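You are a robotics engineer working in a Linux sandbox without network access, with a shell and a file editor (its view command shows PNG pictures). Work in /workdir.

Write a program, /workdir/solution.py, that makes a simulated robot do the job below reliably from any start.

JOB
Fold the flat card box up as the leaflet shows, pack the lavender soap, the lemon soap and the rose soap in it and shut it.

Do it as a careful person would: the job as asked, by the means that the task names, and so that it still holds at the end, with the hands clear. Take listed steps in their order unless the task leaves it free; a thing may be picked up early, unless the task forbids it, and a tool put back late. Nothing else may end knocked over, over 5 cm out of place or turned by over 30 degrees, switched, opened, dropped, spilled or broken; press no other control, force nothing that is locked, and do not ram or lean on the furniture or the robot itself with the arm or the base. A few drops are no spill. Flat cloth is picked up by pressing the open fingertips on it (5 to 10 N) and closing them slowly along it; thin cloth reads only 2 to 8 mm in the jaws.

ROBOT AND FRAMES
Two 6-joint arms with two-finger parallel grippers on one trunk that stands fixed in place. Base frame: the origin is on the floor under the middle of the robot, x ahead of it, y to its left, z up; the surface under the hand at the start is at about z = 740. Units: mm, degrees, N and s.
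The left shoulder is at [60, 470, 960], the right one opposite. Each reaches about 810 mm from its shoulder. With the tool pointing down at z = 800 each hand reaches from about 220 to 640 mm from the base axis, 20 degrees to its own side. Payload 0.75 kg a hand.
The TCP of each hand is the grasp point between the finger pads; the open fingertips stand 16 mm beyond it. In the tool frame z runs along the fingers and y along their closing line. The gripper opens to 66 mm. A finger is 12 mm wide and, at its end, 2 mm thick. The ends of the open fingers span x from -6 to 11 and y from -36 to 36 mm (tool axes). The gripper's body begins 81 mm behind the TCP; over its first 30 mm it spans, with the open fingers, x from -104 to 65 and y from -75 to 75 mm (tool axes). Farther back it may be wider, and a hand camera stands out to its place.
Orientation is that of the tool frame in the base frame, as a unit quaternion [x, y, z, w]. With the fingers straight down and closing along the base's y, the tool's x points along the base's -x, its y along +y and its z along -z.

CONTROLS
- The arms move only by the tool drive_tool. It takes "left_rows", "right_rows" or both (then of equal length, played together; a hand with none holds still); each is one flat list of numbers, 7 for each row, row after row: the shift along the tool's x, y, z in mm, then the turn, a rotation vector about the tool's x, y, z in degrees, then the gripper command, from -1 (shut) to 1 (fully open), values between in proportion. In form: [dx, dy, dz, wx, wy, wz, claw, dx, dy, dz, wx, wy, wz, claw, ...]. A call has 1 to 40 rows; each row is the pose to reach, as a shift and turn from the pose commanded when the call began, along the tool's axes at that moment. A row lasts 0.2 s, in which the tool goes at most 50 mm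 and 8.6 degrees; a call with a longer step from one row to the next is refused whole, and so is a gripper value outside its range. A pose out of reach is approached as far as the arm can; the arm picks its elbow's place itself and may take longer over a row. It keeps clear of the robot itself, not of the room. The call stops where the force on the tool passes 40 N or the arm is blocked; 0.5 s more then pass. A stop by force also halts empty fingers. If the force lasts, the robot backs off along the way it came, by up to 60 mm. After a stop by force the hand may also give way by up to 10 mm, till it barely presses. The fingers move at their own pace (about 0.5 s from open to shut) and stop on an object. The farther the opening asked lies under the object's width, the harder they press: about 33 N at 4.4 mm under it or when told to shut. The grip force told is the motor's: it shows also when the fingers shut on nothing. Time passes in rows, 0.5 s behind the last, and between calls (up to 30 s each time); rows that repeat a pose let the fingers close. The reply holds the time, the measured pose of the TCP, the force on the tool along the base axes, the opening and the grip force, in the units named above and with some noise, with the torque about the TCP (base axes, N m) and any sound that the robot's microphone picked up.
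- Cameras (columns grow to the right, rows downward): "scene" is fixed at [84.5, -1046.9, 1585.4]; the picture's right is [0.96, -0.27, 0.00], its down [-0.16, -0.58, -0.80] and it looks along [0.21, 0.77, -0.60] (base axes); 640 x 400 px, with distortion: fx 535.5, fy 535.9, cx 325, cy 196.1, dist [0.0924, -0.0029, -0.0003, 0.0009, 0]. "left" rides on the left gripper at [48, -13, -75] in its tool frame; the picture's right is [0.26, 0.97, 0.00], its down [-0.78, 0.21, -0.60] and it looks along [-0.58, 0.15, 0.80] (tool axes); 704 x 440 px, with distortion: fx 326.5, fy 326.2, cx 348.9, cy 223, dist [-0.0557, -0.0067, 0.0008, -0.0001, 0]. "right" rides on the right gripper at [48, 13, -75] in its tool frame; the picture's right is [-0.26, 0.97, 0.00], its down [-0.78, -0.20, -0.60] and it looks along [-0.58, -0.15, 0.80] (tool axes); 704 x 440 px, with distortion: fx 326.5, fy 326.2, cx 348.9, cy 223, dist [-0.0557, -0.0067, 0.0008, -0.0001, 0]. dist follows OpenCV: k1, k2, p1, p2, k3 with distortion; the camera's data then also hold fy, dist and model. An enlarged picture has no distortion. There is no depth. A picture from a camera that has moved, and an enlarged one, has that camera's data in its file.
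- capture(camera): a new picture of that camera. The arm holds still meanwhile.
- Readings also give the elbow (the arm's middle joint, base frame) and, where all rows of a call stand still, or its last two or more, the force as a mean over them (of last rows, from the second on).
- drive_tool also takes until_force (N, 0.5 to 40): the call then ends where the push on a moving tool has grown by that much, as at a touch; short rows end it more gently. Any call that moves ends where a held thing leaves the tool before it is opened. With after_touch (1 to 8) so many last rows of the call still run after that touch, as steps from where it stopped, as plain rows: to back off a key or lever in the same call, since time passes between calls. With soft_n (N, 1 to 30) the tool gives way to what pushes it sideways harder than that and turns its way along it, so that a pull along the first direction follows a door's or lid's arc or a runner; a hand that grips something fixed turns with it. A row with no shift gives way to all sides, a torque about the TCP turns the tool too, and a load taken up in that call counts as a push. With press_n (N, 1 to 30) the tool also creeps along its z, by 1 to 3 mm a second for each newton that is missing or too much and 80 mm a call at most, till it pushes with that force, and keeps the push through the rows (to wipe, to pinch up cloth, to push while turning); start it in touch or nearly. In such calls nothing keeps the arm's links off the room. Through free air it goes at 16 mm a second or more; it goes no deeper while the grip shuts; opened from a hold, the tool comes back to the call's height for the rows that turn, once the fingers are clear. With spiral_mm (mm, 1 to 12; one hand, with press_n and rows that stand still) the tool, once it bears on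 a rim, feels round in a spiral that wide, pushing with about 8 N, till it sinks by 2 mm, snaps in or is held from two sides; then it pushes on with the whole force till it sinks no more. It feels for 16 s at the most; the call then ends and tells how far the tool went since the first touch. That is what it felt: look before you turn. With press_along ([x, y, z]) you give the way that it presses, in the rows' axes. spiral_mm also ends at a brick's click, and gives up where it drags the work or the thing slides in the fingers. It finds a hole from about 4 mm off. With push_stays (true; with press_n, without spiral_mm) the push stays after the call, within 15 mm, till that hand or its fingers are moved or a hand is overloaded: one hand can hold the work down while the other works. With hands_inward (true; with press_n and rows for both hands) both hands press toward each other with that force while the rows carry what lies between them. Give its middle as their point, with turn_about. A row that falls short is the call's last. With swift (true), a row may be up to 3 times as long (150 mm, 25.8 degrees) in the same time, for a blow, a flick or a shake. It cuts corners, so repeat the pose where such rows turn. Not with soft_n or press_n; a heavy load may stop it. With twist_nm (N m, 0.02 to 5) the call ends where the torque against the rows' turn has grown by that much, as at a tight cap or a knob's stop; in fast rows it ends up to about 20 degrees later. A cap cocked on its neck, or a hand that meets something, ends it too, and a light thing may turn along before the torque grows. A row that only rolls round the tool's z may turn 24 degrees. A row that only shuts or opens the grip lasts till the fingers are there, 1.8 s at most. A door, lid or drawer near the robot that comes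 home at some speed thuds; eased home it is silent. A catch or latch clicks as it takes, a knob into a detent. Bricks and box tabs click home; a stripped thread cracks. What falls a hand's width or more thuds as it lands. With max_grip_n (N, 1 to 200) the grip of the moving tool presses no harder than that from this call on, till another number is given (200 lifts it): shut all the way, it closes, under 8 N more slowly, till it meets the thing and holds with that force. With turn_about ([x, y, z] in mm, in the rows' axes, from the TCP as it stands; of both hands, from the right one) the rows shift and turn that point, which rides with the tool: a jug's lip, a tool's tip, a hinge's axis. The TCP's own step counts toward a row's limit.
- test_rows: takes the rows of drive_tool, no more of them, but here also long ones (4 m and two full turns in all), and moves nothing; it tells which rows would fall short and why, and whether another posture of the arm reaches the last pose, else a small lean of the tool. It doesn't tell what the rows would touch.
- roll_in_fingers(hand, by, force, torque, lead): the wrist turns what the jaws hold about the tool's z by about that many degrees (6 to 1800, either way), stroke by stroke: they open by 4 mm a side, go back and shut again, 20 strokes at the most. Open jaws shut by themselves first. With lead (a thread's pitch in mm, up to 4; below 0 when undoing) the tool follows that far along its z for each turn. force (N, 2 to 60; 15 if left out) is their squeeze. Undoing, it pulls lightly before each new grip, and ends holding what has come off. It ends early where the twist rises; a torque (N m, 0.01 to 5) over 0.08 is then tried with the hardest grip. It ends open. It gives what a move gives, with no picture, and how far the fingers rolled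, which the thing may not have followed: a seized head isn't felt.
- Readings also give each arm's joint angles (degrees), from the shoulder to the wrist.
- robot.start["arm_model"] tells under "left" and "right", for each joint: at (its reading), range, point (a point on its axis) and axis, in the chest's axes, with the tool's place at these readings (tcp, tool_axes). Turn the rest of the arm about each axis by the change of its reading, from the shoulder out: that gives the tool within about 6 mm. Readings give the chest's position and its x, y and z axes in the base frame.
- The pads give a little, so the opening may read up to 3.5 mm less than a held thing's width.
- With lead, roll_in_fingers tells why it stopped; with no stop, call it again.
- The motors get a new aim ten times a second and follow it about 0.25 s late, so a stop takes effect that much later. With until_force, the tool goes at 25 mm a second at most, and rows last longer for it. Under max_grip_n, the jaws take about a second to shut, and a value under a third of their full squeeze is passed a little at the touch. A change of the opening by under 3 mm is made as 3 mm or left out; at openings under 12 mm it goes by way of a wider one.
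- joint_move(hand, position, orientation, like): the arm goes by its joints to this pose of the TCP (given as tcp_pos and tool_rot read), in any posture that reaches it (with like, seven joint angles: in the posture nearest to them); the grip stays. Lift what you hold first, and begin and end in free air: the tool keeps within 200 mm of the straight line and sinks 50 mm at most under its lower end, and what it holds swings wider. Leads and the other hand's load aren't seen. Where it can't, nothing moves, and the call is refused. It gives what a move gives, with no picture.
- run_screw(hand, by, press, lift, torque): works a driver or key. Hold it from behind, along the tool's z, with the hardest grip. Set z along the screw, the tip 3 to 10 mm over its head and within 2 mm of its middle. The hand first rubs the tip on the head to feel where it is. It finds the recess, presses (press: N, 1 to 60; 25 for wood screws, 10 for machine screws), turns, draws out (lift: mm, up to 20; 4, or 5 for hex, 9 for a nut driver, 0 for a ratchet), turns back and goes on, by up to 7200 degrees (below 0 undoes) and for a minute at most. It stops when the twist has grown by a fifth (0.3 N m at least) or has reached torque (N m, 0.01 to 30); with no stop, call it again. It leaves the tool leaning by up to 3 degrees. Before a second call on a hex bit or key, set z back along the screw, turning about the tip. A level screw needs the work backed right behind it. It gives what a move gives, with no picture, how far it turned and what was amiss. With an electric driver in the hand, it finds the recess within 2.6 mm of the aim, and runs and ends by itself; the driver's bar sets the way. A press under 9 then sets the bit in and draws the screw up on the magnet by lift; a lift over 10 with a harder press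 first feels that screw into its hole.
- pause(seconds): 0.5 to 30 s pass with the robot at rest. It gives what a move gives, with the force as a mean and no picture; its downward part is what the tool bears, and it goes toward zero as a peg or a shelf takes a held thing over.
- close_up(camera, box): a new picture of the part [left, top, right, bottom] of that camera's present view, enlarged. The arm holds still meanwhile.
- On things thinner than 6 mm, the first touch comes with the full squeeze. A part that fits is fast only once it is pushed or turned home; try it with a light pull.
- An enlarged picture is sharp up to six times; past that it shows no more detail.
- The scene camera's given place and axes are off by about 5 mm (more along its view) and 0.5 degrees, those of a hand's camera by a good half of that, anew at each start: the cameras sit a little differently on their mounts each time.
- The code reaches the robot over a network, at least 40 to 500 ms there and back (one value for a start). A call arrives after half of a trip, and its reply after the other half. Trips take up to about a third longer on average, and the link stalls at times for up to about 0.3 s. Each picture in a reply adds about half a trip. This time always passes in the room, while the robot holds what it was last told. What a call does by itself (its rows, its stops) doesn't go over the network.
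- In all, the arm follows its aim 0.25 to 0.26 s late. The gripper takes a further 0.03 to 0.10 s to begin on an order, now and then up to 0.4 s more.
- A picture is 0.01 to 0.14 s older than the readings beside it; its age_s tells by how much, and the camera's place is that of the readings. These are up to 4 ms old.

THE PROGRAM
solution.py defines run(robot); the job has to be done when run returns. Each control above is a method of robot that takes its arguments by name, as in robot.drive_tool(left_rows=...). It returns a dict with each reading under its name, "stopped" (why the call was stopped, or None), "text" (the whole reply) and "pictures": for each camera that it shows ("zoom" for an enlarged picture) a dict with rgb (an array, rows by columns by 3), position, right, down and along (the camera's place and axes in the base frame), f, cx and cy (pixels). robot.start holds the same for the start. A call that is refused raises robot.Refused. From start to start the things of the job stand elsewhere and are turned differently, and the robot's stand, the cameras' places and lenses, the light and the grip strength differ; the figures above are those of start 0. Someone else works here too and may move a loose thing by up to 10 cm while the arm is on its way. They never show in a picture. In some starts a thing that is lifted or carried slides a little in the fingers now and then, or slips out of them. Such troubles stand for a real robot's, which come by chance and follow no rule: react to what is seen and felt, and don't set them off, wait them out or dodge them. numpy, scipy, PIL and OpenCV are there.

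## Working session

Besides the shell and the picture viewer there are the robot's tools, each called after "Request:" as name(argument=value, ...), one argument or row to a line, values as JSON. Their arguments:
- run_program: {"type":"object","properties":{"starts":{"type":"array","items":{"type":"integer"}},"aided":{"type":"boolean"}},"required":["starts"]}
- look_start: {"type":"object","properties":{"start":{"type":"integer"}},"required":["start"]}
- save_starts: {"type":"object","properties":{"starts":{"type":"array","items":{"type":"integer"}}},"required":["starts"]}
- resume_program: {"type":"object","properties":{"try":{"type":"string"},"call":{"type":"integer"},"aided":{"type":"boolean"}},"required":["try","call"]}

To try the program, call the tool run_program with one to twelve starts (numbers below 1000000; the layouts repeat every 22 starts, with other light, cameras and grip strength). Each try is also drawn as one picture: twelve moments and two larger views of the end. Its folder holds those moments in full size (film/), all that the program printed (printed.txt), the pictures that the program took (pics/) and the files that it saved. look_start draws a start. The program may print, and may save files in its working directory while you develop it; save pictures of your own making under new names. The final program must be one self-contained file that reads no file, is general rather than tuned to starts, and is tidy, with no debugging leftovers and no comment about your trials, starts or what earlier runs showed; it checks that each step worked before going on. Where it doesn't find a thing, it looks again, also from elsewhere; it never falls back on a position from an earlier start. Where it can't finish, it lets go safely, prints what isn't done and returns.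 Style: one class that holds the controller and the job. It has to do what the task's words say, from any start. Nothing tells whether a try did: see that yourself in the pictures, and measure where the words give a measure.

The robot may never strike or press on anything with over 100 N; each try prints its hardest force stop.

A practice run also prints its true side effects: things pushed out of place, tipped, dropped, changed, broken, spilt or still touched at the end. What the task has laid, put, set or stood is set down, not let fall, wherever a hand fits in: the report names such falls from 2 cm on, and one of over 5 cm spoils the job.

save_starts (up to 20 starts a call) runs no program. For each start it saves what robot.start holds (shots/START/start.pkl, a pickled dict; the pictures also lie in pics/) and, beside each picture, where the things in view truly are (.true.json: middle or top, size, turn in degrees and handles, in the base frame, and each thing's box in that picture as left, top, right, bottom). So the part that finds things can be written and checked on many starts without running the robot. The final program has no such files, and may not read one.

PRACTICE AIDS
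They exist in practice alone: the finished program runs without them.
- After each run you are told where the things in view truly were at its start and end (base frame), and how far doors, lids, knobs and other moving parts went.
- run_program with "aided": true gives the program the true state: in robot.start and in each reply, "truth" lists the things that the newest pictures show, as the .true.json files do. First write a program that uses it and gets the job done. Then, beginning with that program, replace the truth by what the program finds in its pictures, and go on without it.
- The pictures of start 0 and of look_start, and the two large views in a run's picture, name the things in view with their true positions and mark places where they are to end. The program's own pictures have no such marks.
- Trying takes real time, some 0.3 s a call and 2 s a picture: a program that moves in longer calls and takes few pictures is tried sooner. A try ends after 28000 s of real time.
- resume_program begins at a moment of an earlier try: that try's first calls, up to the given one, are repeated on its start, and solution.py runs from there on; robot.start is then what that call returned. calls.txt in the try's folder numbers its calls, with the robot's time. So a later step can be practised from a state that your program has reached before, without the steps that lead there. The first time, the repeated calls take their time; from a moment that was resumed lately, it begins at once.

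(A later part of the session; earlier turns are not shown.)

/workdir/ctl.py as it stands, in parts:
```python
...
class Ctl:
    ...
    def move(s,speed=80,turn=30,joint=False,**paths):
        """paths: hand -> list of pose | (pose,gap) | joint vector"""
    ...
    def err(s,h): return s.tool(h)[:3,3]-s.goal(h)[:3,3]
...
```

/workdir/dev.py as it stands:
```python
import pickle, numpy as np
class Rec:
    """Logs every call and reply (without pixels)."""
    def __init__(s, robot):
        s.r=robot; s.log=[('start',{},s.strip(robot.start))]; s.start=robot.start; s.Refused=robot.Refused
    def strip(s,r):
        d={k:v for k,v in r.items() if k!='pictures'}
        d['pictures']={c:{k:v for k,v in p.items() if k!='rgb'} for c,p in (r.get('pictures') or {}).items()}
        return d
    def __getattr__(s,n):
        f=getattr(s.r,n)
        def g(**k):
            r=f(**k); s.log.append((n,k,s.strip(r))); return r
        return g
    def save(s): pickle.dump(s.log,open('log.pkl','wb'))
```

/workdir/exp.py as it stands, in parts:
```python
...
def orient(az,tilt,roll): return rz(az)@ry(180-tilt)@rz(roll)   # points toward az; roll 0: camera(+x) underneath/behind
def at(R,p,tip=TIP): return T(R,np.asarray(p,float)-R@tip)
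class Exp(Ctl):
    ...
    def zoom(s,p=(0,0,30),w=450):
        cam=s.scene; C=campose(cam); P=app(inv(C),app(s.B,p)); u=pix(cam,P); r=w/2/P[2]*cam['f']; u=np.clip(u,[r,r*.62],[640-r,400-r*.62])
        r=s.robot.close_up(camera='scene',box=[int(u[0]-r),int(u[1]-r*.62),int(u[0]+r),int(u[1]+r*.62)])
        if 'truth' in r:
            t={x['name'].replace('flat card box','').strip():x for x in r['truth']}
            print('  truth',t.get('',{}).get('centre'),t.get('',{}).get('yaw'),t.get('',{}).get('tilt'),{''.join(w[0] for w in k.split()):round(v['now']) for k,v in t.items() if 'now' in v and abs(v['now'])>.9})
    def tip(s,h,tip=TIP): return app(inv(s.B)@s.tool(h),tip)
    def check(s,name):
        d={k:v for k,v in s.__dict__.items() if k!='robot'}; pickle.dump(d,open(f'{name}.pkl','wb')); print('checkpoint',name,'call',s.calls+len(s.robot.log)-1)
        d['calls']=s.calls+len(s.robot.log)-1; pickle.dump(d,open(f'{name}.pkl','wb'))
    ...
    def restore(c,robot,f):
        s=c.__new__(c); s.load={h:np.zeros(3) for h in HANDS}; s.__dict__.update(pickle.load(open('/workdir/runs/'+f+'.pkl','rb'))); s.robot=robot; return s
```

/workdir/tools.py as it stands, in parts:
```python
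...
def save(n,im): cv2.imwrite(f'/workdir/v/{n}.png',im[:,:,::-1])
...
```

```bash
cd /workdir; cat > solution.py <<'E'
import sys; sys.path.insert(0,'/workdir')
from exp import *
def run(robot):
    robot=Rec(robot); j=Exp.restore(robot,'008_start4/cal')
    try:
        R=orient(50,25,0); H=lambda p,F=0:(j.B@at(R,p),50,[0,0,-F])
        j.move(joint=True,speed=200,turn=35,right=[H([-10,-30,80])]); j.move(right=[H([-10,-30,10])]); j.move(speed=20,right=[H([-10,-30,2]),H([-10,-30,2],14)])
        j.check('hold')
        def trial(name,e,n,az,tilt,Fh,g=66):
            e=np.array(e+[0.]); n=np.array(n+[0.]); R2=orient(az,tilt,-90); s=-np.sign(R2[2,1]); tp=np.array([[-2,s*g/2,16],[7,s*g/2,16]]); d=tp@R2.T@n; tp=tp[np.argmin(d)] if abs(d[0]-d[1])>1 else tp.mean(0)
            W=lambda u,z,fu=0,fz=0:(j.B@at(R2,e+n*u+[0,0,z],tp),g,n*fu+[0,0,fz])
            j.move(joint=True,speed=200,turn=35,left=[W(10,60)]); j.move(left=[W(10,10)]); j.move(speed=20,left=[W(10,0,0,-1),W(0,0,0,-1),W(0,0,-Fh,-1)]); a=j.tip('left',tp)-e
            j.move(speed=30,left=[W(0,10,-Fh,0)]); print(name,az,tilt,Fh,a,j.tip('left',tp)-e); j.zoom(e,250)
            j.move(speed=40,left=[W(15,15),W(15,60)])
        trial('ear',[110,153.2],[0,1],-90,20,3)
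        trial('ear',[-110,153.2],[0,1],-90,40,3)
        trial('inner',[0,197.3],[0,1],-90,20,5)
        trial('side',[139.2,70],[1,0],-150,20,7)
        j.zoom()
    finally: robot.save()
E
```

```text
(no output)
```

Request:
resume_program(
  try="008_start4",
  call=28,
  aided=true,
)

```text
start 4: the program crashed; ended at 106 s after 23 calls; force stops 0; side effects: soap box is still touched; picture: runs/011_start4/film.png
truly, at the start (base frame, mm): flat card box middle [330.0, 0.0, 741.0], turned -180.0 degrees; lavender soap middle [239.0, 316.0, 761.0], turned -78.0 degrees; flat card box inside top [330.0, -2.0, 743.0], turned -180.0 degrees; lemon soap middle [318.0, 330.0, 761.0], turned -83.0 degrees; rose soap middle [397.0, 343.0, 761.0], turned -77.0 degrees; flat card box right side middle [214.0, 0.0, 741.0], turned to 0.0 degrees (shut 90.0, open 0.0); flat card box front wall middle [330.0, 120.0, 741.0], turned to -0.0 degrees (shut 90.0, open 0.0); flat card box right front ear middle [214.0, 122.0, 741.0], turned to -0.0 degrees (shut 90.0, open 0.0); flat card box back wall middle [330.0, -121.0, 741.0], turned to -0.0 degrees (shut 90.0, open 0.0); flat card box wall top middle [330.0, 148.0, 741.0], turned to -0.0 degrees (shut 90.0, open 0.0); flat card box right back ear middle [215.0, -121.0, 741.0], turned to 0.0 degrees (shut 90.0, open 0.0); flat card box left side middle [446.0, 0.0, 741.0], turned to 0.0 degrees (shut 90.0, open 0.0); flat card box inner wall middle [330.0, 175.0, 741.0], turned to 0.0 degrees (shut 90.0, open 0.0); flat card box left front ear middle [446.0, 122.0, 741.0], turned to -0.0 degrees (shut 90.0, open 0.0); flat card box left back ear middle [445.0, -121.0, 741.0], turned to 0.0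 degrees (shut 90.0, open 0.0); flat card box lid middle [330.0, -237.0, 741.0], turned to 0.0 degrees (shut 90.0, open 0.0)
truly, at the end (base frame, mm): flat card box middle [331.0, 0.0, 741.0], turned 180.0 degrees; lavender soap middle [239.0, 316.0, 761.0], turned -78.0 degrees; flat card box inside top [331.0, -2.0, 743.0], turned 180.0 degrees; lemon soap middle [318.0, 330.0, 761.0], turned -83.0 degrees; rose soap middle [397.0, 343.0, 761.0], turned -77.0 degrees; flat card box left front ear middle [447.0, 121.0, 742.0], turned to -0.0 degrees (shut 90.0, open 0.0); flat card box left side middle [446.0, -1.0, 742.0], turned to 0.1 degrees (shut 90.0, open 0.0); flat card box back wall middle [330.0, -121.0, 741.0], turned to 0.1 degrees (shut 90.0, open 0.0); flat card box right side middle [215.0, 0.0, 741.0], turned to 0.1 degrees (shut 90.0, open 0.0); flat card box right back ear middle [215.0, -120.0, 742.0], turned to 0.1 degrees (shut 90.0, open 0.0); flat card box front wall middle [331.0, 120.0, 741.0], turned to -0.0 degrees (shut 90.0, open 0.0); flat card box wall top middle [332.0, 148.0, 742.0], turned to -0.0 degrees (shut 90.0, open 0.0); flat card box left back ear middle [446.0, -121.0, 742.0], turned to 0.1 degrees (shut 90.0, open 0.0); flat card box inner wall middle [332.0, 175.0, 742.0], turned to -0.0 degrees (shut 90.0, open 0.0); flat card box right front ear middle [216.0, 123.0, 742.0], turned to -0.0 degrees (shut 90.0, open 0.0); flat card box lid middle [329.0, -237.0, 742.0], turned to -0.1 degrees (shut 90.0, open 0.0)
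truly, parts that move: flat card box right side turns from 90 (shut) to 0 (open) degrees: 0 at the start, 0 to 0.1 on the way, 0.1 at the end; flat card box front wall turns from 90 (shut) to 0 (open) degrees: -0 at the start, -0 to -0 on the way, -0 at the end; flat card box right front ear turns from 90 (shut) to 0 (open) degrees: -0 at the start, -0 to -0 on the way, -0 at the end; flat card box back wall turns from 90 (shut) to 0 (open) degrees: -0 at the start, -0 to 0.1 on the way, 0.1 at the end; flat card box wall top turns from 90 (shut) to 0 (open) degrees: -0 at the start, -0 to -0 on the way, -0 at the end; flat card box right back ear turns from 90 (shut) to 0 (open) degrees: 0 at the start, 0 to 0.1 on the way, 0.1 at the end; flat card box left side turns from 90 (shut) to 0 (open) degrees: 0 at the start, 0 to 0.1 on the way, 0.1 at the end; flat card box inner wall turns from 90 (shut) to 0 (open) degrees: 0 at the start, 0 to 0 on the way, -0 at the end
checkpoint hold call 31
ear -90 20 3 [ 0.  -0.5  0.7] [ 1.3 -1.7  9.9]
  truth [331.0, 0.0, 741.0] 180.0 0 {'lfe': 9}
  ! 87.2 None {'left hand out of reach, approached as far as the arm can': "row 4 (row 4: the arm would meet the robot's body; short by 4.0 mm and 1.0 degrees)"}
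ear -90 40 3 [1.9 8.1 2.4] [ 1.1  6.7 16.1]
  truth [331.0, 0.0, 741.0] 180.0 0 {}
inner -90 20 5 [-3.3  0.9  3.5] [-0.6 -2.1 16.9]
  truth [331.0, 0.0, 741.0] 180.0 0 {}
Traceback (most recent call last):
  File "solution.py", line 18, in run
    trial('side',[139.2,70],[1,0],-150,20,7)
    ~~~~~^^^^^^^^^^^^^^^^^^^^^^^^^^^^^^^^^^^
  File "solution.py", line 12, in trial
    j.move(joint=True,speed=200,turn=35,left=[W(10,60)]); j.move(left=[W(10,10)]); j.move(speed=20,left=[W(10,0,0,-1),W(0,0,0,-1),W(0,0,-Fh,-1)]); a=j.tip('left',tp)-e
                                                                                   ~~~~~~^^^^^^^^^^^^^^^^^^^^^^^^^^^^^^^^^^^^^^^^^^^^^^^^^^^^^^^^
  File "/workdir/ctl.py", line 49, in move
    if not ok(q[h],0): raise ValueError(f'joint limit {h} {q[h]}')
                       ^^^^^^^^^^^^^^^^^^^^^^^^^^^^^^^^^^^^^^^^^^^
ValueError: joint limit left [ 40.6  70.1  29.2  17.4  87.  -20.8]
```

```bash
cd /workdir
cat > solution.py <<'E'
import sys; sys.path.insert(0,'/workdir')
from exp import *
def run(robot):
    robot=Rec(robot); j=Exp.restore(robot,'011_start4/hold')
    try:
        def trial(name,e,n,L,az,tilt,Fh,angles,g=66):
            e=np.array(e+[0.]); n=np.array(n+[0.]); R2=orient(az,tilt,-90); s=-np.sign(R2[2,1]); tp=np.array([[-2,s*g/2,16],[7,s*g/2,16]]); d=tp@R2.T@n; tp=tp[np.argmin(d)] if abs(d[0]-d[1])>1 else tp.mean(0)
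            W=lambda u,z,fu=0,fz=0:(j.B@at(R2,e+n*u+[0,0,z],tp),g,n*fu+[0,0,fz])
            A=lambda a,r,f=0:W(r*np.cos(np.radians(a))-L,r*np.sin(np.radians(a)),-f*np.cos(np.radians(a)),-f*np.sin(np.radians(a)))
            j.move(joint=True,speed=200,turn=35,left=[W(10,60)]); j.move(left=[W(10,10)]); j.move(speed=20,left=[W(10,0,0,-1),W(0,0,0,-1),W(0,0,-Fh,-1)]); a=j.tip('left',tp)-e
            j.move(speed=30,left=[A(12,L,Fh)]); print(name,az,tilt,Fh,a,j.tip('left',tp)-e); j.zoom(e,250)
            j.move(speed=30,left=[A(25,L,Fh/2)]); print(j.tip('left',tp)-e); j.zoom(e,250)
            for a in angles:
                j.move(speed=40,left=[A(a,L*.8)]); print(a,j.err('left'),end=''); j.zoom(e,250)
                j.move(speed=60,left=[A(a-25,L*.8),A(max(a-55,10),L*.8)]); j.zoom(e,250)
            j.move(speed=60,left=[W(15,25),W(15,70)]); j.zoom(e,250)
        trial('ear',[110,153.2],[0,1],60,-90,25,3,(60,90,120))
        trial('inner',[0,197.3],[0,1],101,-90,25,5,(45,70))
    finally: robot.save()
E
```

```text
(no output)
```

Request:
resume_program(
  try="011_start4",
  call=31,
  aided=true,
)

```text
start 4: the program ran to its end; ended at 116 s after 38 calls; force stops 0; side effects: soap box is still touched; picture: runs/012_start4/film.png
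truly, at the start (base frame, mm): flat card box middle [330.0, 0.0, 741.0], turned -180.0 degrees; lavender soap middle [239.0, 316.0, 761.0], turned -78.0 degrees; flat card box inside top [330.0, -2.0, 743.0], turned -180.0 degrees; lemon soap middle [318.0, 330.0, 761.0], turned -83.0 degrees; rose soap middle [397.0, 343.0, 761.0], turned -77.0 degrees; flat card box right side middle [214.0, 0.0, 741.0], turned to 0.0 degrees (shut 90.0, open 0.0); flat card box front wall middle [330.0, 120.0, 741.0], turned to -0.0 degrees (shut 90.0, open 0.0); flat card box right front ear middle [214.0, 122.0, 741.0], turned to -0.0 degrees (shut 90.0, open 0.0); flat card box back wall middle [330.0, -121.0, 741.0], turned to -0.0 degrees (shut 90.0, open 0.0); flat card box wall top middle [330.0, 148.0, 741.0], turned to -0.0 degrees (shut 90.0, open 0.0); flat card box right back ear middle [215.0, -121.0, 741.0], turned to 0.0 degrees (shut 90.0, open 0.0); flat card box left side middle [446.0, 0.0, 741.0], turned to 0.0 degrees (shut 90.0, open 0.0); flat card box inner wall middle [330.0, 175.0, 741.0], turned to 0.0 degrees (shut 90.0, open 0.0); flat card box left front ear middle [446.0, 122.0, 741.0], turned to -0.0 degrees (shut 90.0, open 0.0); flat card box left back ear middle [445.0, -121.0, 741.0], turned to 0.0 degrees (shut 90.0, open 0.0); flat card box lid middle [330.0, -237.0, 741.0], turned to 0.0 degrees (shut 90.0, open 0.0)
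truly, at the end (base frame, mm): flat card box middle [331.0, -1.0, 741.0], turned 180.0 degrees; flat card box inside top [331.0, -2.0, 743.0], turned 180.0 degrees; lemon soap middle [318.0, 330.0, 761.0], turned -83.0 degrees; rose soap middle [397.0, 343.0, 761.0], turned -77.0 degrees; flat card box back wall middle [330.0, -121.0, 741.0], turned to 0.1 degrees (shut 90.0, open 0.0); flat card box inner wall middle [332.0, 174.0, 742.0], turned to -0.1 degrees (shut 90.0, open 0.0); flat card box right side middle [215.0, 0.0, 741.0], turned to 0.1 degrees (shut 90.0, open 0.0); flat card box wall top middle [332.0, 148.0, 742.0], turned to -0.1 degrees (shut 90.0, open 0.0); flat card box front wall middle [332.0, 120.0, 742.0], turned to 0.4 degrees (shut 90.0, open 0.0); flat card box right back ear middle [215.0, -120.0, 742.0], turned to 0.1 degrees (shut 90.0, open 0.0); flat card box left side middle [446.0, -1.0, 742.0], turned to 0.1 degrees (shut 90.0, open 0.0); flat card box left back ear middle [446.0, -122.0, 742.0], turned to 0.1 degrees (shut 90.0, open 0.0); flat card box left front ear middle [447.0, 121.0, 742.0], turned to 0.1 degrees (shut 90.0, open 0.0); flat card box right front ear middle [216.0, 123.0, 742.0], turned to -0.0 degrees (shut 90.0, open 0.0); soap board middle [318.0, 330.0, 745.0], turned -81.0 degrees; flat card box lid middle [329.0, -237.0, 742.0], turned to -0.1 degrees (shut 90.0, open 0.0)
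truly, parts that move: flat card box right side turns from 90 (shut) to 0 (open) degrees: 0 at the start, 0 to 0.1 on the way, 0.1 at the end; flat card box front wall turns from 90 (shut) to 0 (open) degrees: -0 at the start, -0 to 6.1 on the way, 0.4 at the end; flat card box right front ear turns from 90 (shut) to 0 (open) degrees: -0 at the start, -0 to -0 on the way, -0 at the end; flat card box back wall turns from 90 (shut) to 0 (open) degrees: -0 at the start, -0 to 0.1 on the way, 0.1 at the end; flat card box wall top turns from 90 (shut) to 0 (open) degrees: -0 at the start, -0.1 to 7.1 on the way, -0.1 at the end; flat card box right back ear turns from 90 (shut) to 0 (open) degrees: 0 at the start, 0 to 0.1 on the way, 0.1 at the end; flat card box left side turns from 90 (shut) to 0 (open) degrees: 0 at the start, 0 to 0.1 on the way, 0.1 at the end; flat card box inner wall turns from 90 (shut) to 0 (open) degrees: 0 at the start, -0.1 to 6.7 on the way, -0.1 at the end
ear -90 25 3 [ 0.8 -0.5  0.7] [ 1.7 -1.9 13. ]
  truth [331.0, 0.0, 741.0] 180.0 0 {'lfe': 12}
[ -3.3 -11.   25.8]
  truth [331.0, 0.0, 741.0] 180.0 0 {}
60 [ 0.   2.1 -1.9]  truth [331.0, 0.0, 741.0] 180.0 0 {}
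  truth [331.0, 0.0, 741.0] 180.0 0 {}
90 [ 0.3  0.8 -0.8]  truth [331.0, 0.0, 741.0] 180.0 0 {}
  truth [331.0, 0.0, 741.0] 180.0 0 {}
120 [-0.8  1.7 -0.8]  truth [331.0, 0.0, 741.0] 180.0 0 {}
  truth [331.0, 0.0, 741.0] 180.0 0 {}
  truth [331.0, 0.0, 741.0] 180.0 0 {}
inner -90 25 5 [ 3.4 -0.4  0.5] [ 3.4 -3.7 22.5]
  truth [331.0, -1.0, 741.0] 180.0 0 {'iw': 7, 'wt': 7, 'fw': 6}
[ -2.5 -16.1  45.1]
  truth [331.0, -1.0, 741.0] 180.0 0 {}
45 [ 0.9  1.2 -1.2]  truth [331.0, -1.0, 741.0] 180.0 0 {}
  truth [331.0, -1.0, 741.0] 180.0 0 {}
70 [0.5 1.2 0.4]  truth [331.0, -1.0, 741.0] 180.0 0 {}
  truth [331.0, -1.0, 741.0] 180.0 0 {}
  truth [331.0, -1.0, 741.0] 180.0 0 {}
```

```bash
cd /workdir; cat > solution.py <<'E'
import sys; sys.path.insert(0,'/workdir')
from exp import *
def run(robot):
    robot=Rec(robot); j=Exp.restore(robot,'011_start4/hold')
    try:
        def setup(e,n,L,az,tilt,g=66):
            e=np.array(e+[0.]); n=np.array(n+[0.]); R2=orient(az,tilt,-90); s=-np.sign(R2[2,1]); tp=np.array([[-2,s*g/2,16],[7,s*g/2,16]]); d=tp@R2.T@n; tp=tp[np.argmin(d)] if abs(d[0]-d[1])>1 else tp.mean(0)
            W=lambda u,z,fu=0,fz=0:(j.B@at(R2,e+n*u+[0,0,z],tp),g,n*fu+[0,0,fz])
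            A=lambda a,r,f=0:W(r*np.cos(np.radians(a))-L,r*np.sin(np.radians(a)),-f*np.cos(np.radians(a)),-f*np.sin(np.radians(a)))
            return W,A,tp,e
        W,A,tp,e=setup([0,197.3],[0,1],101,-90,42)
        j.move(joint=True,speed=200,turn=35,left=[W(6,60)]); j.move(left=[W(6,10)]); j.move(speed=20,left=[W(4,0,0,-1)]); print(j.tip('left',tp)-e)
        for fu,fz in ((0,-6),(-4,-6),(-7,-6),(-10,-6),(-12,-6),(-8,-2),(-6,1)):
            j.move(speed=20,left=[W(0,0,fu,fz)]); print(fu,fz,j.tip('left',tp)-e,j.tip('right'),end=''); j.zoom(e,150)
        j.move(speed=60,left=[W(15,25),W(15,70)])
        W,A,tp,e=setup([110,153.2],[0,1],60,-90,15)
        j.move(joint=True,speed=200,turn=35,left=[W(10,60)]); j.move(left=[W(10,10)]); j.move(speed=20,left=[W(10,0,0,-1),W(0,0,0,-1),W(0,0,-3,-1)]); print(j.tip('left',tp)-e)
        j.move(speed=60,left=[A(a,60,3) for a in (10,20,30,40,50)]); print(j.tip('left',tp)-e,end=''); j.zoom(e,250)
        j.move(speed=60,left=[A(50,75),A(20,80)]); j.zoom(e,250)
    finally: robot.save()
E
```

```text
(no output)
```

Request:
resume_program(
  try="011_start4",
  call=31,
  aided=true,
)

```text
start 4: the program ran to its end; ended at 98 s after 25 calls; force stops 0; side effects: soap box is still touched; picture: runs/013_start4/film.png
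truly, at the start (base frame, mm): flat card box middle [330.0, 0.0, 741.0], turned -180.0 degrees; lavender soap middle [239.0, 316.0, 761.0], turned -78.0 degrees; flat card box inside top [330.0, -2.0, 743.0], turned -180.0 degrees; lemon soap middle [318.0, 330.0, 761.0], turned -83.0 degrees; rose soap middle [397.0, 343.0, 761.0], turned -77.0 degrees; flat card box right side middle [214.0, 0.0, 741.0], turned to 0.0 degrees (shut 90.0, open 0.0); flat card box front wall middle [330.0, 120.0, 741.0], turned to -0.0 degrees (shut 90.0, open 0.0); flat card box right front ear middle [214.0, 122.0, 741.0], turned to -0.0 degrees (shut 90.0, open 0.0); flat card box back wall middle [330.0, -121.0, 741.0], turned to -0.0 degrees (shut 90.0, open 0.0); flat card box wall top middle [330.0, 148.0, 741.0], turned to -0.0 degrees (shut 90.0, open 0.0); flat card box right back ear middle [215.0, -121.0, 741.0], turned to 0.0 degrees (shut 90.0, open 0.0); flat card box left side middle [446.0, 0.0, 741.0], turned to 0.0 degrees (shut 90.0, open 0.0); flat card box inner wall middle [330.0, 175.0, 741.0], turned to 0.0 degrees (shut 90.0, open 0.0); flat card box left front ear middle [446.0, 122.0, 741.0], turned to -0.0 degrees (shut 90.0, open 0.0); flat card box left back ear middle [445.0, -121.0, 741.0], turned to 0.0 degrees (shut 90.0, open 0.0); flat card box lid middle [330.0, -237.0, 741.0], turned to 0.0 degrees (shut 90.0, open 0.0)
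truly, at the end (base frame, mm): flat card box middle [331.0, -2.0, 741.0], turned 180.0 degrees; lavender soap middle [239.0, 316.0, 761.0], turned -78.0 degrees; flat card box inside top [331.0, -3.0, 743.0], turned 180.0 degrees; lemon soap middle [318.0, 330.0, 761.0], turned -83.0 degrees; rose soap middle [397.0, 343.0, 761.0], turned -77.0 degrees; flat card box left front ear middle [447.0, 119.0, 751.0], turned to 18.5 degrees (shut 90.0, open 0.0); flat card box back wall middle [330.0, -122.0, 741.0], turned to 0.1 degrees (shut 90.0, open 0.0); flat card box right side middle [215.0, -1.0, 741.0], turned to 0.1 degrees (shut 90.0, open 0.0); flat card box wall top middle [332.0, 147.0, 742.0], turned to 1.2 degrees (shut 90.0, open 0.0); flat card box front wall middle [331.0, 119.0, 742.0], turned to 0.4 degrees (shut 90.0, open 0.0); flat card box inner wall middle [332.0, 173.0, 743.0], turned to 1.3 degrees (shut 90.0, open 0.0); flat card box right back ear middle [215.0, -121.0, 742.0], turned to 0.1 degrees (shut 90.0, open 0.0); flat card box left side middle [446.0, -2.0, 741.0], turned to 0.1 degrees (shut 90.0, open 0.0); flat card box left back ear middle [445.0, -122.0, 742.0], turned to 0.1 degrees (shut 90.0, open 0.0); flat card box right front ear middle [216.0, 122.0, 742.0], turned to -0.0 degrees (shut 90.0, open 0.0); flat card box lid middle [329.0, -238.0, 742.0], turned to -0.1 degrees (shut 90.0, open 0.0)
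truly, parts that move: flat card box right side turns from 90 (shut) to 0 (open) degrees: 0 at the start, 0 to 0.1 on the way, 0.1 at the end; flat card box front wall turns from 90 (shut) to 0 (open) degrees: -0 at the start, -0 to 0.4 on the way, 0.4 at the end; flat card box right front ear turns from 90 (shut) to 0 (open) degrees: -0 at the start, -0 to -0 on the way, -0 at the end; flat card box back wall turns from 90 (shut) to 0 (open) degrees: -0 at the start, -0 to 0.1 on the way, 0.1 at the end; flat card box wall top turns from 90 (shut) to 0 (open) degrees: -0 at the start, -0 to 1.2 on the way, 1.2 at the end; flat card box right back ear turns from 90 (shut) to 0 (open) degrees: 0 at the start, 0 to 0.1 on the way, 0.1 at the end; flat card box left side turns from 90 (shut) to 0 (open) degrees: 0 at the start, 0 to 0.1 on the way, 0.1 at the end; flat card box inner wall turns from 90 (shut) to 0 (open) degrees: 0 at the start, 0 to 1.3 on the way, 1.3 at the end
[3.4 5.3 0.9]
0 -6 [3.8 5.8 0.5] [-12.1 -28.4   3.2]  truth [330.0, 0.0, 741.0] 180.0 0 {}
-4 -6 [4.1 5.1 1. ] [-11.9 -28.4   3.1]  truth [330.0, 0.0, 741.0] 180.0 0 {}
-7 -6 [ 5.  -0.2  1.3] [-12.1 -28.4   3.1]  truth [330.0, 0.0, 741.0] 180.0 0 {}
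-10 -6 [ 5.5 -0.7  1.3] [-12.2 -28.5   3.3]  truth [330.0, 0.0, 741.0] 180.0 0 {}
-12 -6 [ 5.8 -0.9  1.2] [-12.1 -29.    3.3]  truth [331.0, -1.0, 741.0] 180.0 0 {}
-8 -2 [ 6.3 -1.4  1.2] [-12.1 -29.7   3.2]  truth [331.0, -1.0, 741.0] 180.0 0 {}
-6 1 [ 6.6 -1.5  1.4] [-12.  -29.9   3.2]  truth [331.0, -1.0, 741.0] 180.0 0 {}
[-1.5 -2.5  0.2]
[ -2.2 -19.7  43.2]  truth [331.0, -2.0, 741.0] 180.0 0 {'lfe': 46, 'wt': 1, 'iw': 1}
  truth [331.0, -2.0, 741.0] 180.0 0 {'lfe': 18, 'wt': 1, 'iw': 1}
```

```bash
cd /workdir && ls && cat kin.py ctl.py
```

```text
__pycache__
cal1.pkl
cal1.py
cal2.py
cal3.py
cal4.py
cal5.py
ctl.py
dev.py
exp.py
flat.py
kin.py
last.sh
pics
runs
shots
solution.py
start0
sumr.py
tools.py
v
import numpy as np
from scipy.spatial.transform import Rotation as Rot
SIGN={'left':-1,'right':1}
SH={'left':np.array([60,470,960.]),'right':np.array([60,-470,960.])}
LO=np.array([-175,-104,2,-175,-105,-175.]); HI=np.array([175,70,178,175,126,175.])
def rx(a): a=np.radians(a);c,s=np.cos(a),np.sin(a);return np.array([[1,0,0],[0,c,-s],[0,s,c]])
def ry(a): a=np.radians(a);c,s=np.cos(a),np.sin(a);return np.array([[c,0,s],[0,1,0],[-s,0,c]])
def rz(a): a=np.radians(a);c,s=np.cos(a),np.sin(a);return np.array([[c,-s,0],[s,c,0],[0,0,1]])
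def T(R=None,p=(0,0,0)):
    M=np.eye(4); M[:3,3]=p
    if R is not None: M[:3,:3]=R
    return M
def inv(M): return T(M[:3,:3].T,-M[:3,:3].T@M[:3,3])
def unit(v): v=np.asarray(v,float); return v/np.linalg.norm(v)
def chain(h,q):
    s=SIGN[h]; R1=rz(s*q[0]); R2=R1@ry(q[1]); R3=R2@ry(q[2]); R4=R3@rz(s*q[3]); R5=R4@ry(q[4]); R6=R5@rz(s*q[5])
    e=SH[h]+R2@[59.55,0,300]; w=e+R3[:,2]*300
    ax=np.array([s*R1[:,2],R2[:,1],R3[:,1],s*R4[:,2],R5[:,1],s*R6[:,2]]); pt=np.array([SH[h],SH[h],e,w,w,w])
    return T(R6,w+R6[:,2]*199.7),ax,pt
def fk(h,q): return chain(h,q)[0]
def ik(h,M,flip=False):
    s=SIGN[h]; w=M[:3,3]-M[:3,2]*199.7-SH[h]; az=np.degrees(np.arctan2(w[1],w[0])); r=np.hypot(w[0],w[1]); d=np.hypot(r,w[2]); a=np.hypot(59.55,300)
    c=(d*d-a*a-300**2)/(2*a*300)
    if abs(c)>1: return None
    g=np.arccos(c); off=np.degrees(np.arctan2(59.55,300))
    q2=np.degrees(np.arctan2(r,w[2])-np.arctan2(300*np.sin(g),a+300*np.cos(g)))-off; q3=np.degrees(g)+off
    W=(rz(az)@ry(q2+q3)).T@M[:3,:3]; f=-1 if flip else 1
    q5=f*np.degrees(np.arccos(np.clip(W[2,2],-1,1))); q4=np.degrees(np.arctan2(f*W[1,2],f*W[0,2])); q6=np.degrees(np.arctan2(f*W[2,1],-f*W[2,0]))
    return np.array([s*az,q2,q3,s*q4,q5,s*q6])
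def ok(q,m=3): return q is not None and (q>LO+m).all() and (q<HI-m).all()
def q6(r,h): return np.delete(np.array(r[h+'_joint angles'],float),2)
def pose(r,h): return T(Rot.from_quat(r[h+'_tool_rot']).as_matrix(),r[h+'_tcp_pos'])
def campose(p):
    U,_,V=np.linalg.svd(np.array([p['right'],p['down'],p['along']]).T); return T(U@V,p['position'])
def vec(M): return np.r_[M[:3,3],np.degrees(Rot.from_matrix(M[:3,:3]).as_rotvec())]
def mat(v): return T(Rot.from_rotvec(np.radians(v[3:6])).as_matrix(),v[:3])
def frame(z,x):
    z=unit(z); x=np.asarray(x,float); x=unit(x-z*(x@z)); return np.array([x,np.cross(z,x),z]).T
from flat import *
import pickle
HANDS=('left','right')
FRICTION=np.array([.23,.75,.55,.2,.2,.4])
STIFF=np.array([.9,2.8,2.2,.18,.5,.18])
def jac(h,q,tip=(2.5,0,16)):
    M,ax,pt=chain(h,q); return np.cross(ax,(app(M,tip)-pt)/1000)
def sag(q): return np.array([0,-1.03-1.0*(np.sin(np.radians(q[1]+11.2))-.6),-.55,0,0,0])
def blend(A,B,t):
    return T(A[:3,:3]@Rot.from_rotvec(t*Rot.from_matrix(A[:3,:3].T@B[:3,:3]).as_rotvec()).as_matrix(),A[:3,3]+t*(B[:3,3]-A[:3,3]))
def near(h,M,q0):
    best=None
    for f in (False,True):
        q=ik(h,M,f)
        if q is None: raise ValueError('out of reach')
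        q[[3,5]]+=360*np.round((q0[[3,5]]-q[[3,5]])/360)
        if best is None or abs(q-q0).sum()<abs(best-q0).sum(): best=q
    return best
class Ctl:
    def __init__(s,robot):
        s.robot=robot; s.off={h:np.zeros(6) for h in HANDS}; s.slip={h:np.zeros(6) for h in HANDS}
        s.mount={h:inv(pose(robot.start,h))@campose(robot.start['pictures'][h]) for h in HANDS}; s.mount0=dict(s.mount)
        s.q={}; s.read(robot.start); s.aim=dict(s.q); s.cmd={h:fk(h,s.q[h]+sag(s.q[h])) for h in HANDS}; s.gap={h:66. for h in HANDS}; s.calls=0; s.load={h:np.zeros(3) for h in HANDS}
    def read(s,r):
        s.last=r
        for h in HANDS: s.q[h]=near(h,pose(r,h),q6(r,h))
    def tool(s,h): return fk(h,s.q[h]+s.off[h])
    def goal(s,h): return fk(h,s.aim[h]+s.off[h])
    def sync(s,h,q):
        M=fk(h,q+sag(q)); r=s.robot.joint_move(hand=h,position=list(M[:3,3]),orientation=list(Rot.from_matrix(M[:3,:3]).as_quat()),like=list(np.insert(q,2,0)))
        s.read(r); s.cmd[h]=M; s.aim[h]=q; s.slip[h]=np.clip((q-s.q[h])/FRICTION,-1,1)
    def move(s,speed=80,turn=30,joint=False,**paths):
        """paths: hand -> list of pose | (pose,gap) | joint vector"""
        n=max(len(p) for p in paths.values()); Q={h:[] for h in paths}; q={h:s.aim[h] for h in paths}; g=dict(s.gap); f=dict(s.load)
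        for k in range(n):
            seg={}; m=1
            for h,p in paths.items():
                w=p[min(k,len(p)-1)]; w=w if isinstance(w,tuple) else (w,); W,gap,F=w+(None,g[h],f[h])[len(w):]; F=np.array(F,float); A=fk(h,q[h]+s.off[h])
                qe=W-s.off[h] if W.shape==(6,) else near(h,W,q[h]+s.off[h])-s.off[h]; W=fk(h,qe+s.off[h]); d=vec(inv(A)@W)
                m=max(m,np.linalg.norm(d[:3])/speed*5,np.linalg.norm(d[3:])/turn*5,abs(qe-q[h]).max()/turn*(5 if joint else 2.5),abs(gap-g[h])/20,np.linalg.norm(F-f[h])/2)
                if joint:
                    Ms=[fk(h,q[h]+(qe-q[h])*t) for t in np.linspace(0,1,11)]; D=np.array([vec(inv(a)@b) for a,b in zip(Ms,Ms[1:])])
                    m=max(m,np.linalg.norm(D[:,:3],axis=1).max()*50/speed,np.linalg.norm(D[:,3:],axis=1).max()*50/turn)
                seg[h]=(A,W,q[h],qe,g[h],gap,F)
            m=int(np.ceil(m-1e-6))
            for h,(A,W,q0,qe,g0,g1,F) in seg.items():
                for t in np.arange(1,m+1)/m:
                    q[h]=q0+(qe-q0)*t if joint else near(h,blend(A,W,t),q[h]+s.off[h])-s.off[h]
                    if not ok(q[h],0): raise ValueError(f'joint limit {h} {q[h]}')
                    Q[h].append((q[h],g0+(g1-g0)*t,f[h]+(F-f[h])*t))
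                g[h]=g1; f[h]=F
        return s.play(Q)
    def play(s,Q,**kw):
        n=len(next(iter(Q.values()))); seq=[]; prev={h:s.cmd[h] for h in Q}
        for k in range(n):
            now={}
            for h in Q:
                q,s.gap[h],s.load[h]=Q[h][k]; s.slip[h]=np.clip(s.slip[h]+(q-s.aim[h])/.08,-1,1); s.aim[h]=q
                now[h]=fk(h,q+sag(q)+FRICTION*s.slip[h]+jac(h,q)@s.load[h]/STIFF)
            D=np.array([vec(inv(prev[h])@now[h]) for h in Q])
            m=int(max(np.linalg.norm(D[:,:3],axis=1).max()/48,np.linalg.norm(D[:,3:],axis=1).max()/8.3))+1
            seq+=[{h:(blend(prev[h],now[h],(i+1)/m),s.gap[h]) for h in Q} for i in range(m)]; prev=now
        for a in range(0,len(seq),40):
            part=seq[a:a+40]
            rows={h+'_rows':[round(float(x),4) for w in part for x in (*vec(inv(s.cmd[h])@w[h][0]),np.clip(w[h][1]/33-1,-1,1))] for h in Q}
            r=s.robot.drive_tool(**rows,**kw); s.cmd.update({h:part[-1][h][0] for h in Q}); s.read(r)
            odd=[k for k in r if not k.startswith(('left_','right_','chest','time','text','pictures','stopped','truth')) and 'allow a turn' not in k]
            if r['stopped'] or odd: print('  !',r['time_s'],r['stopped'],{k:r[k] for k in odd})
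        return r
    def err(s,h): return s.tool(h)[:3,3]-s.goal(h)[:3,3]
    def shot(s,h):
        c=s.robot.capture(camera=h)['pictures'][h]; return c
```

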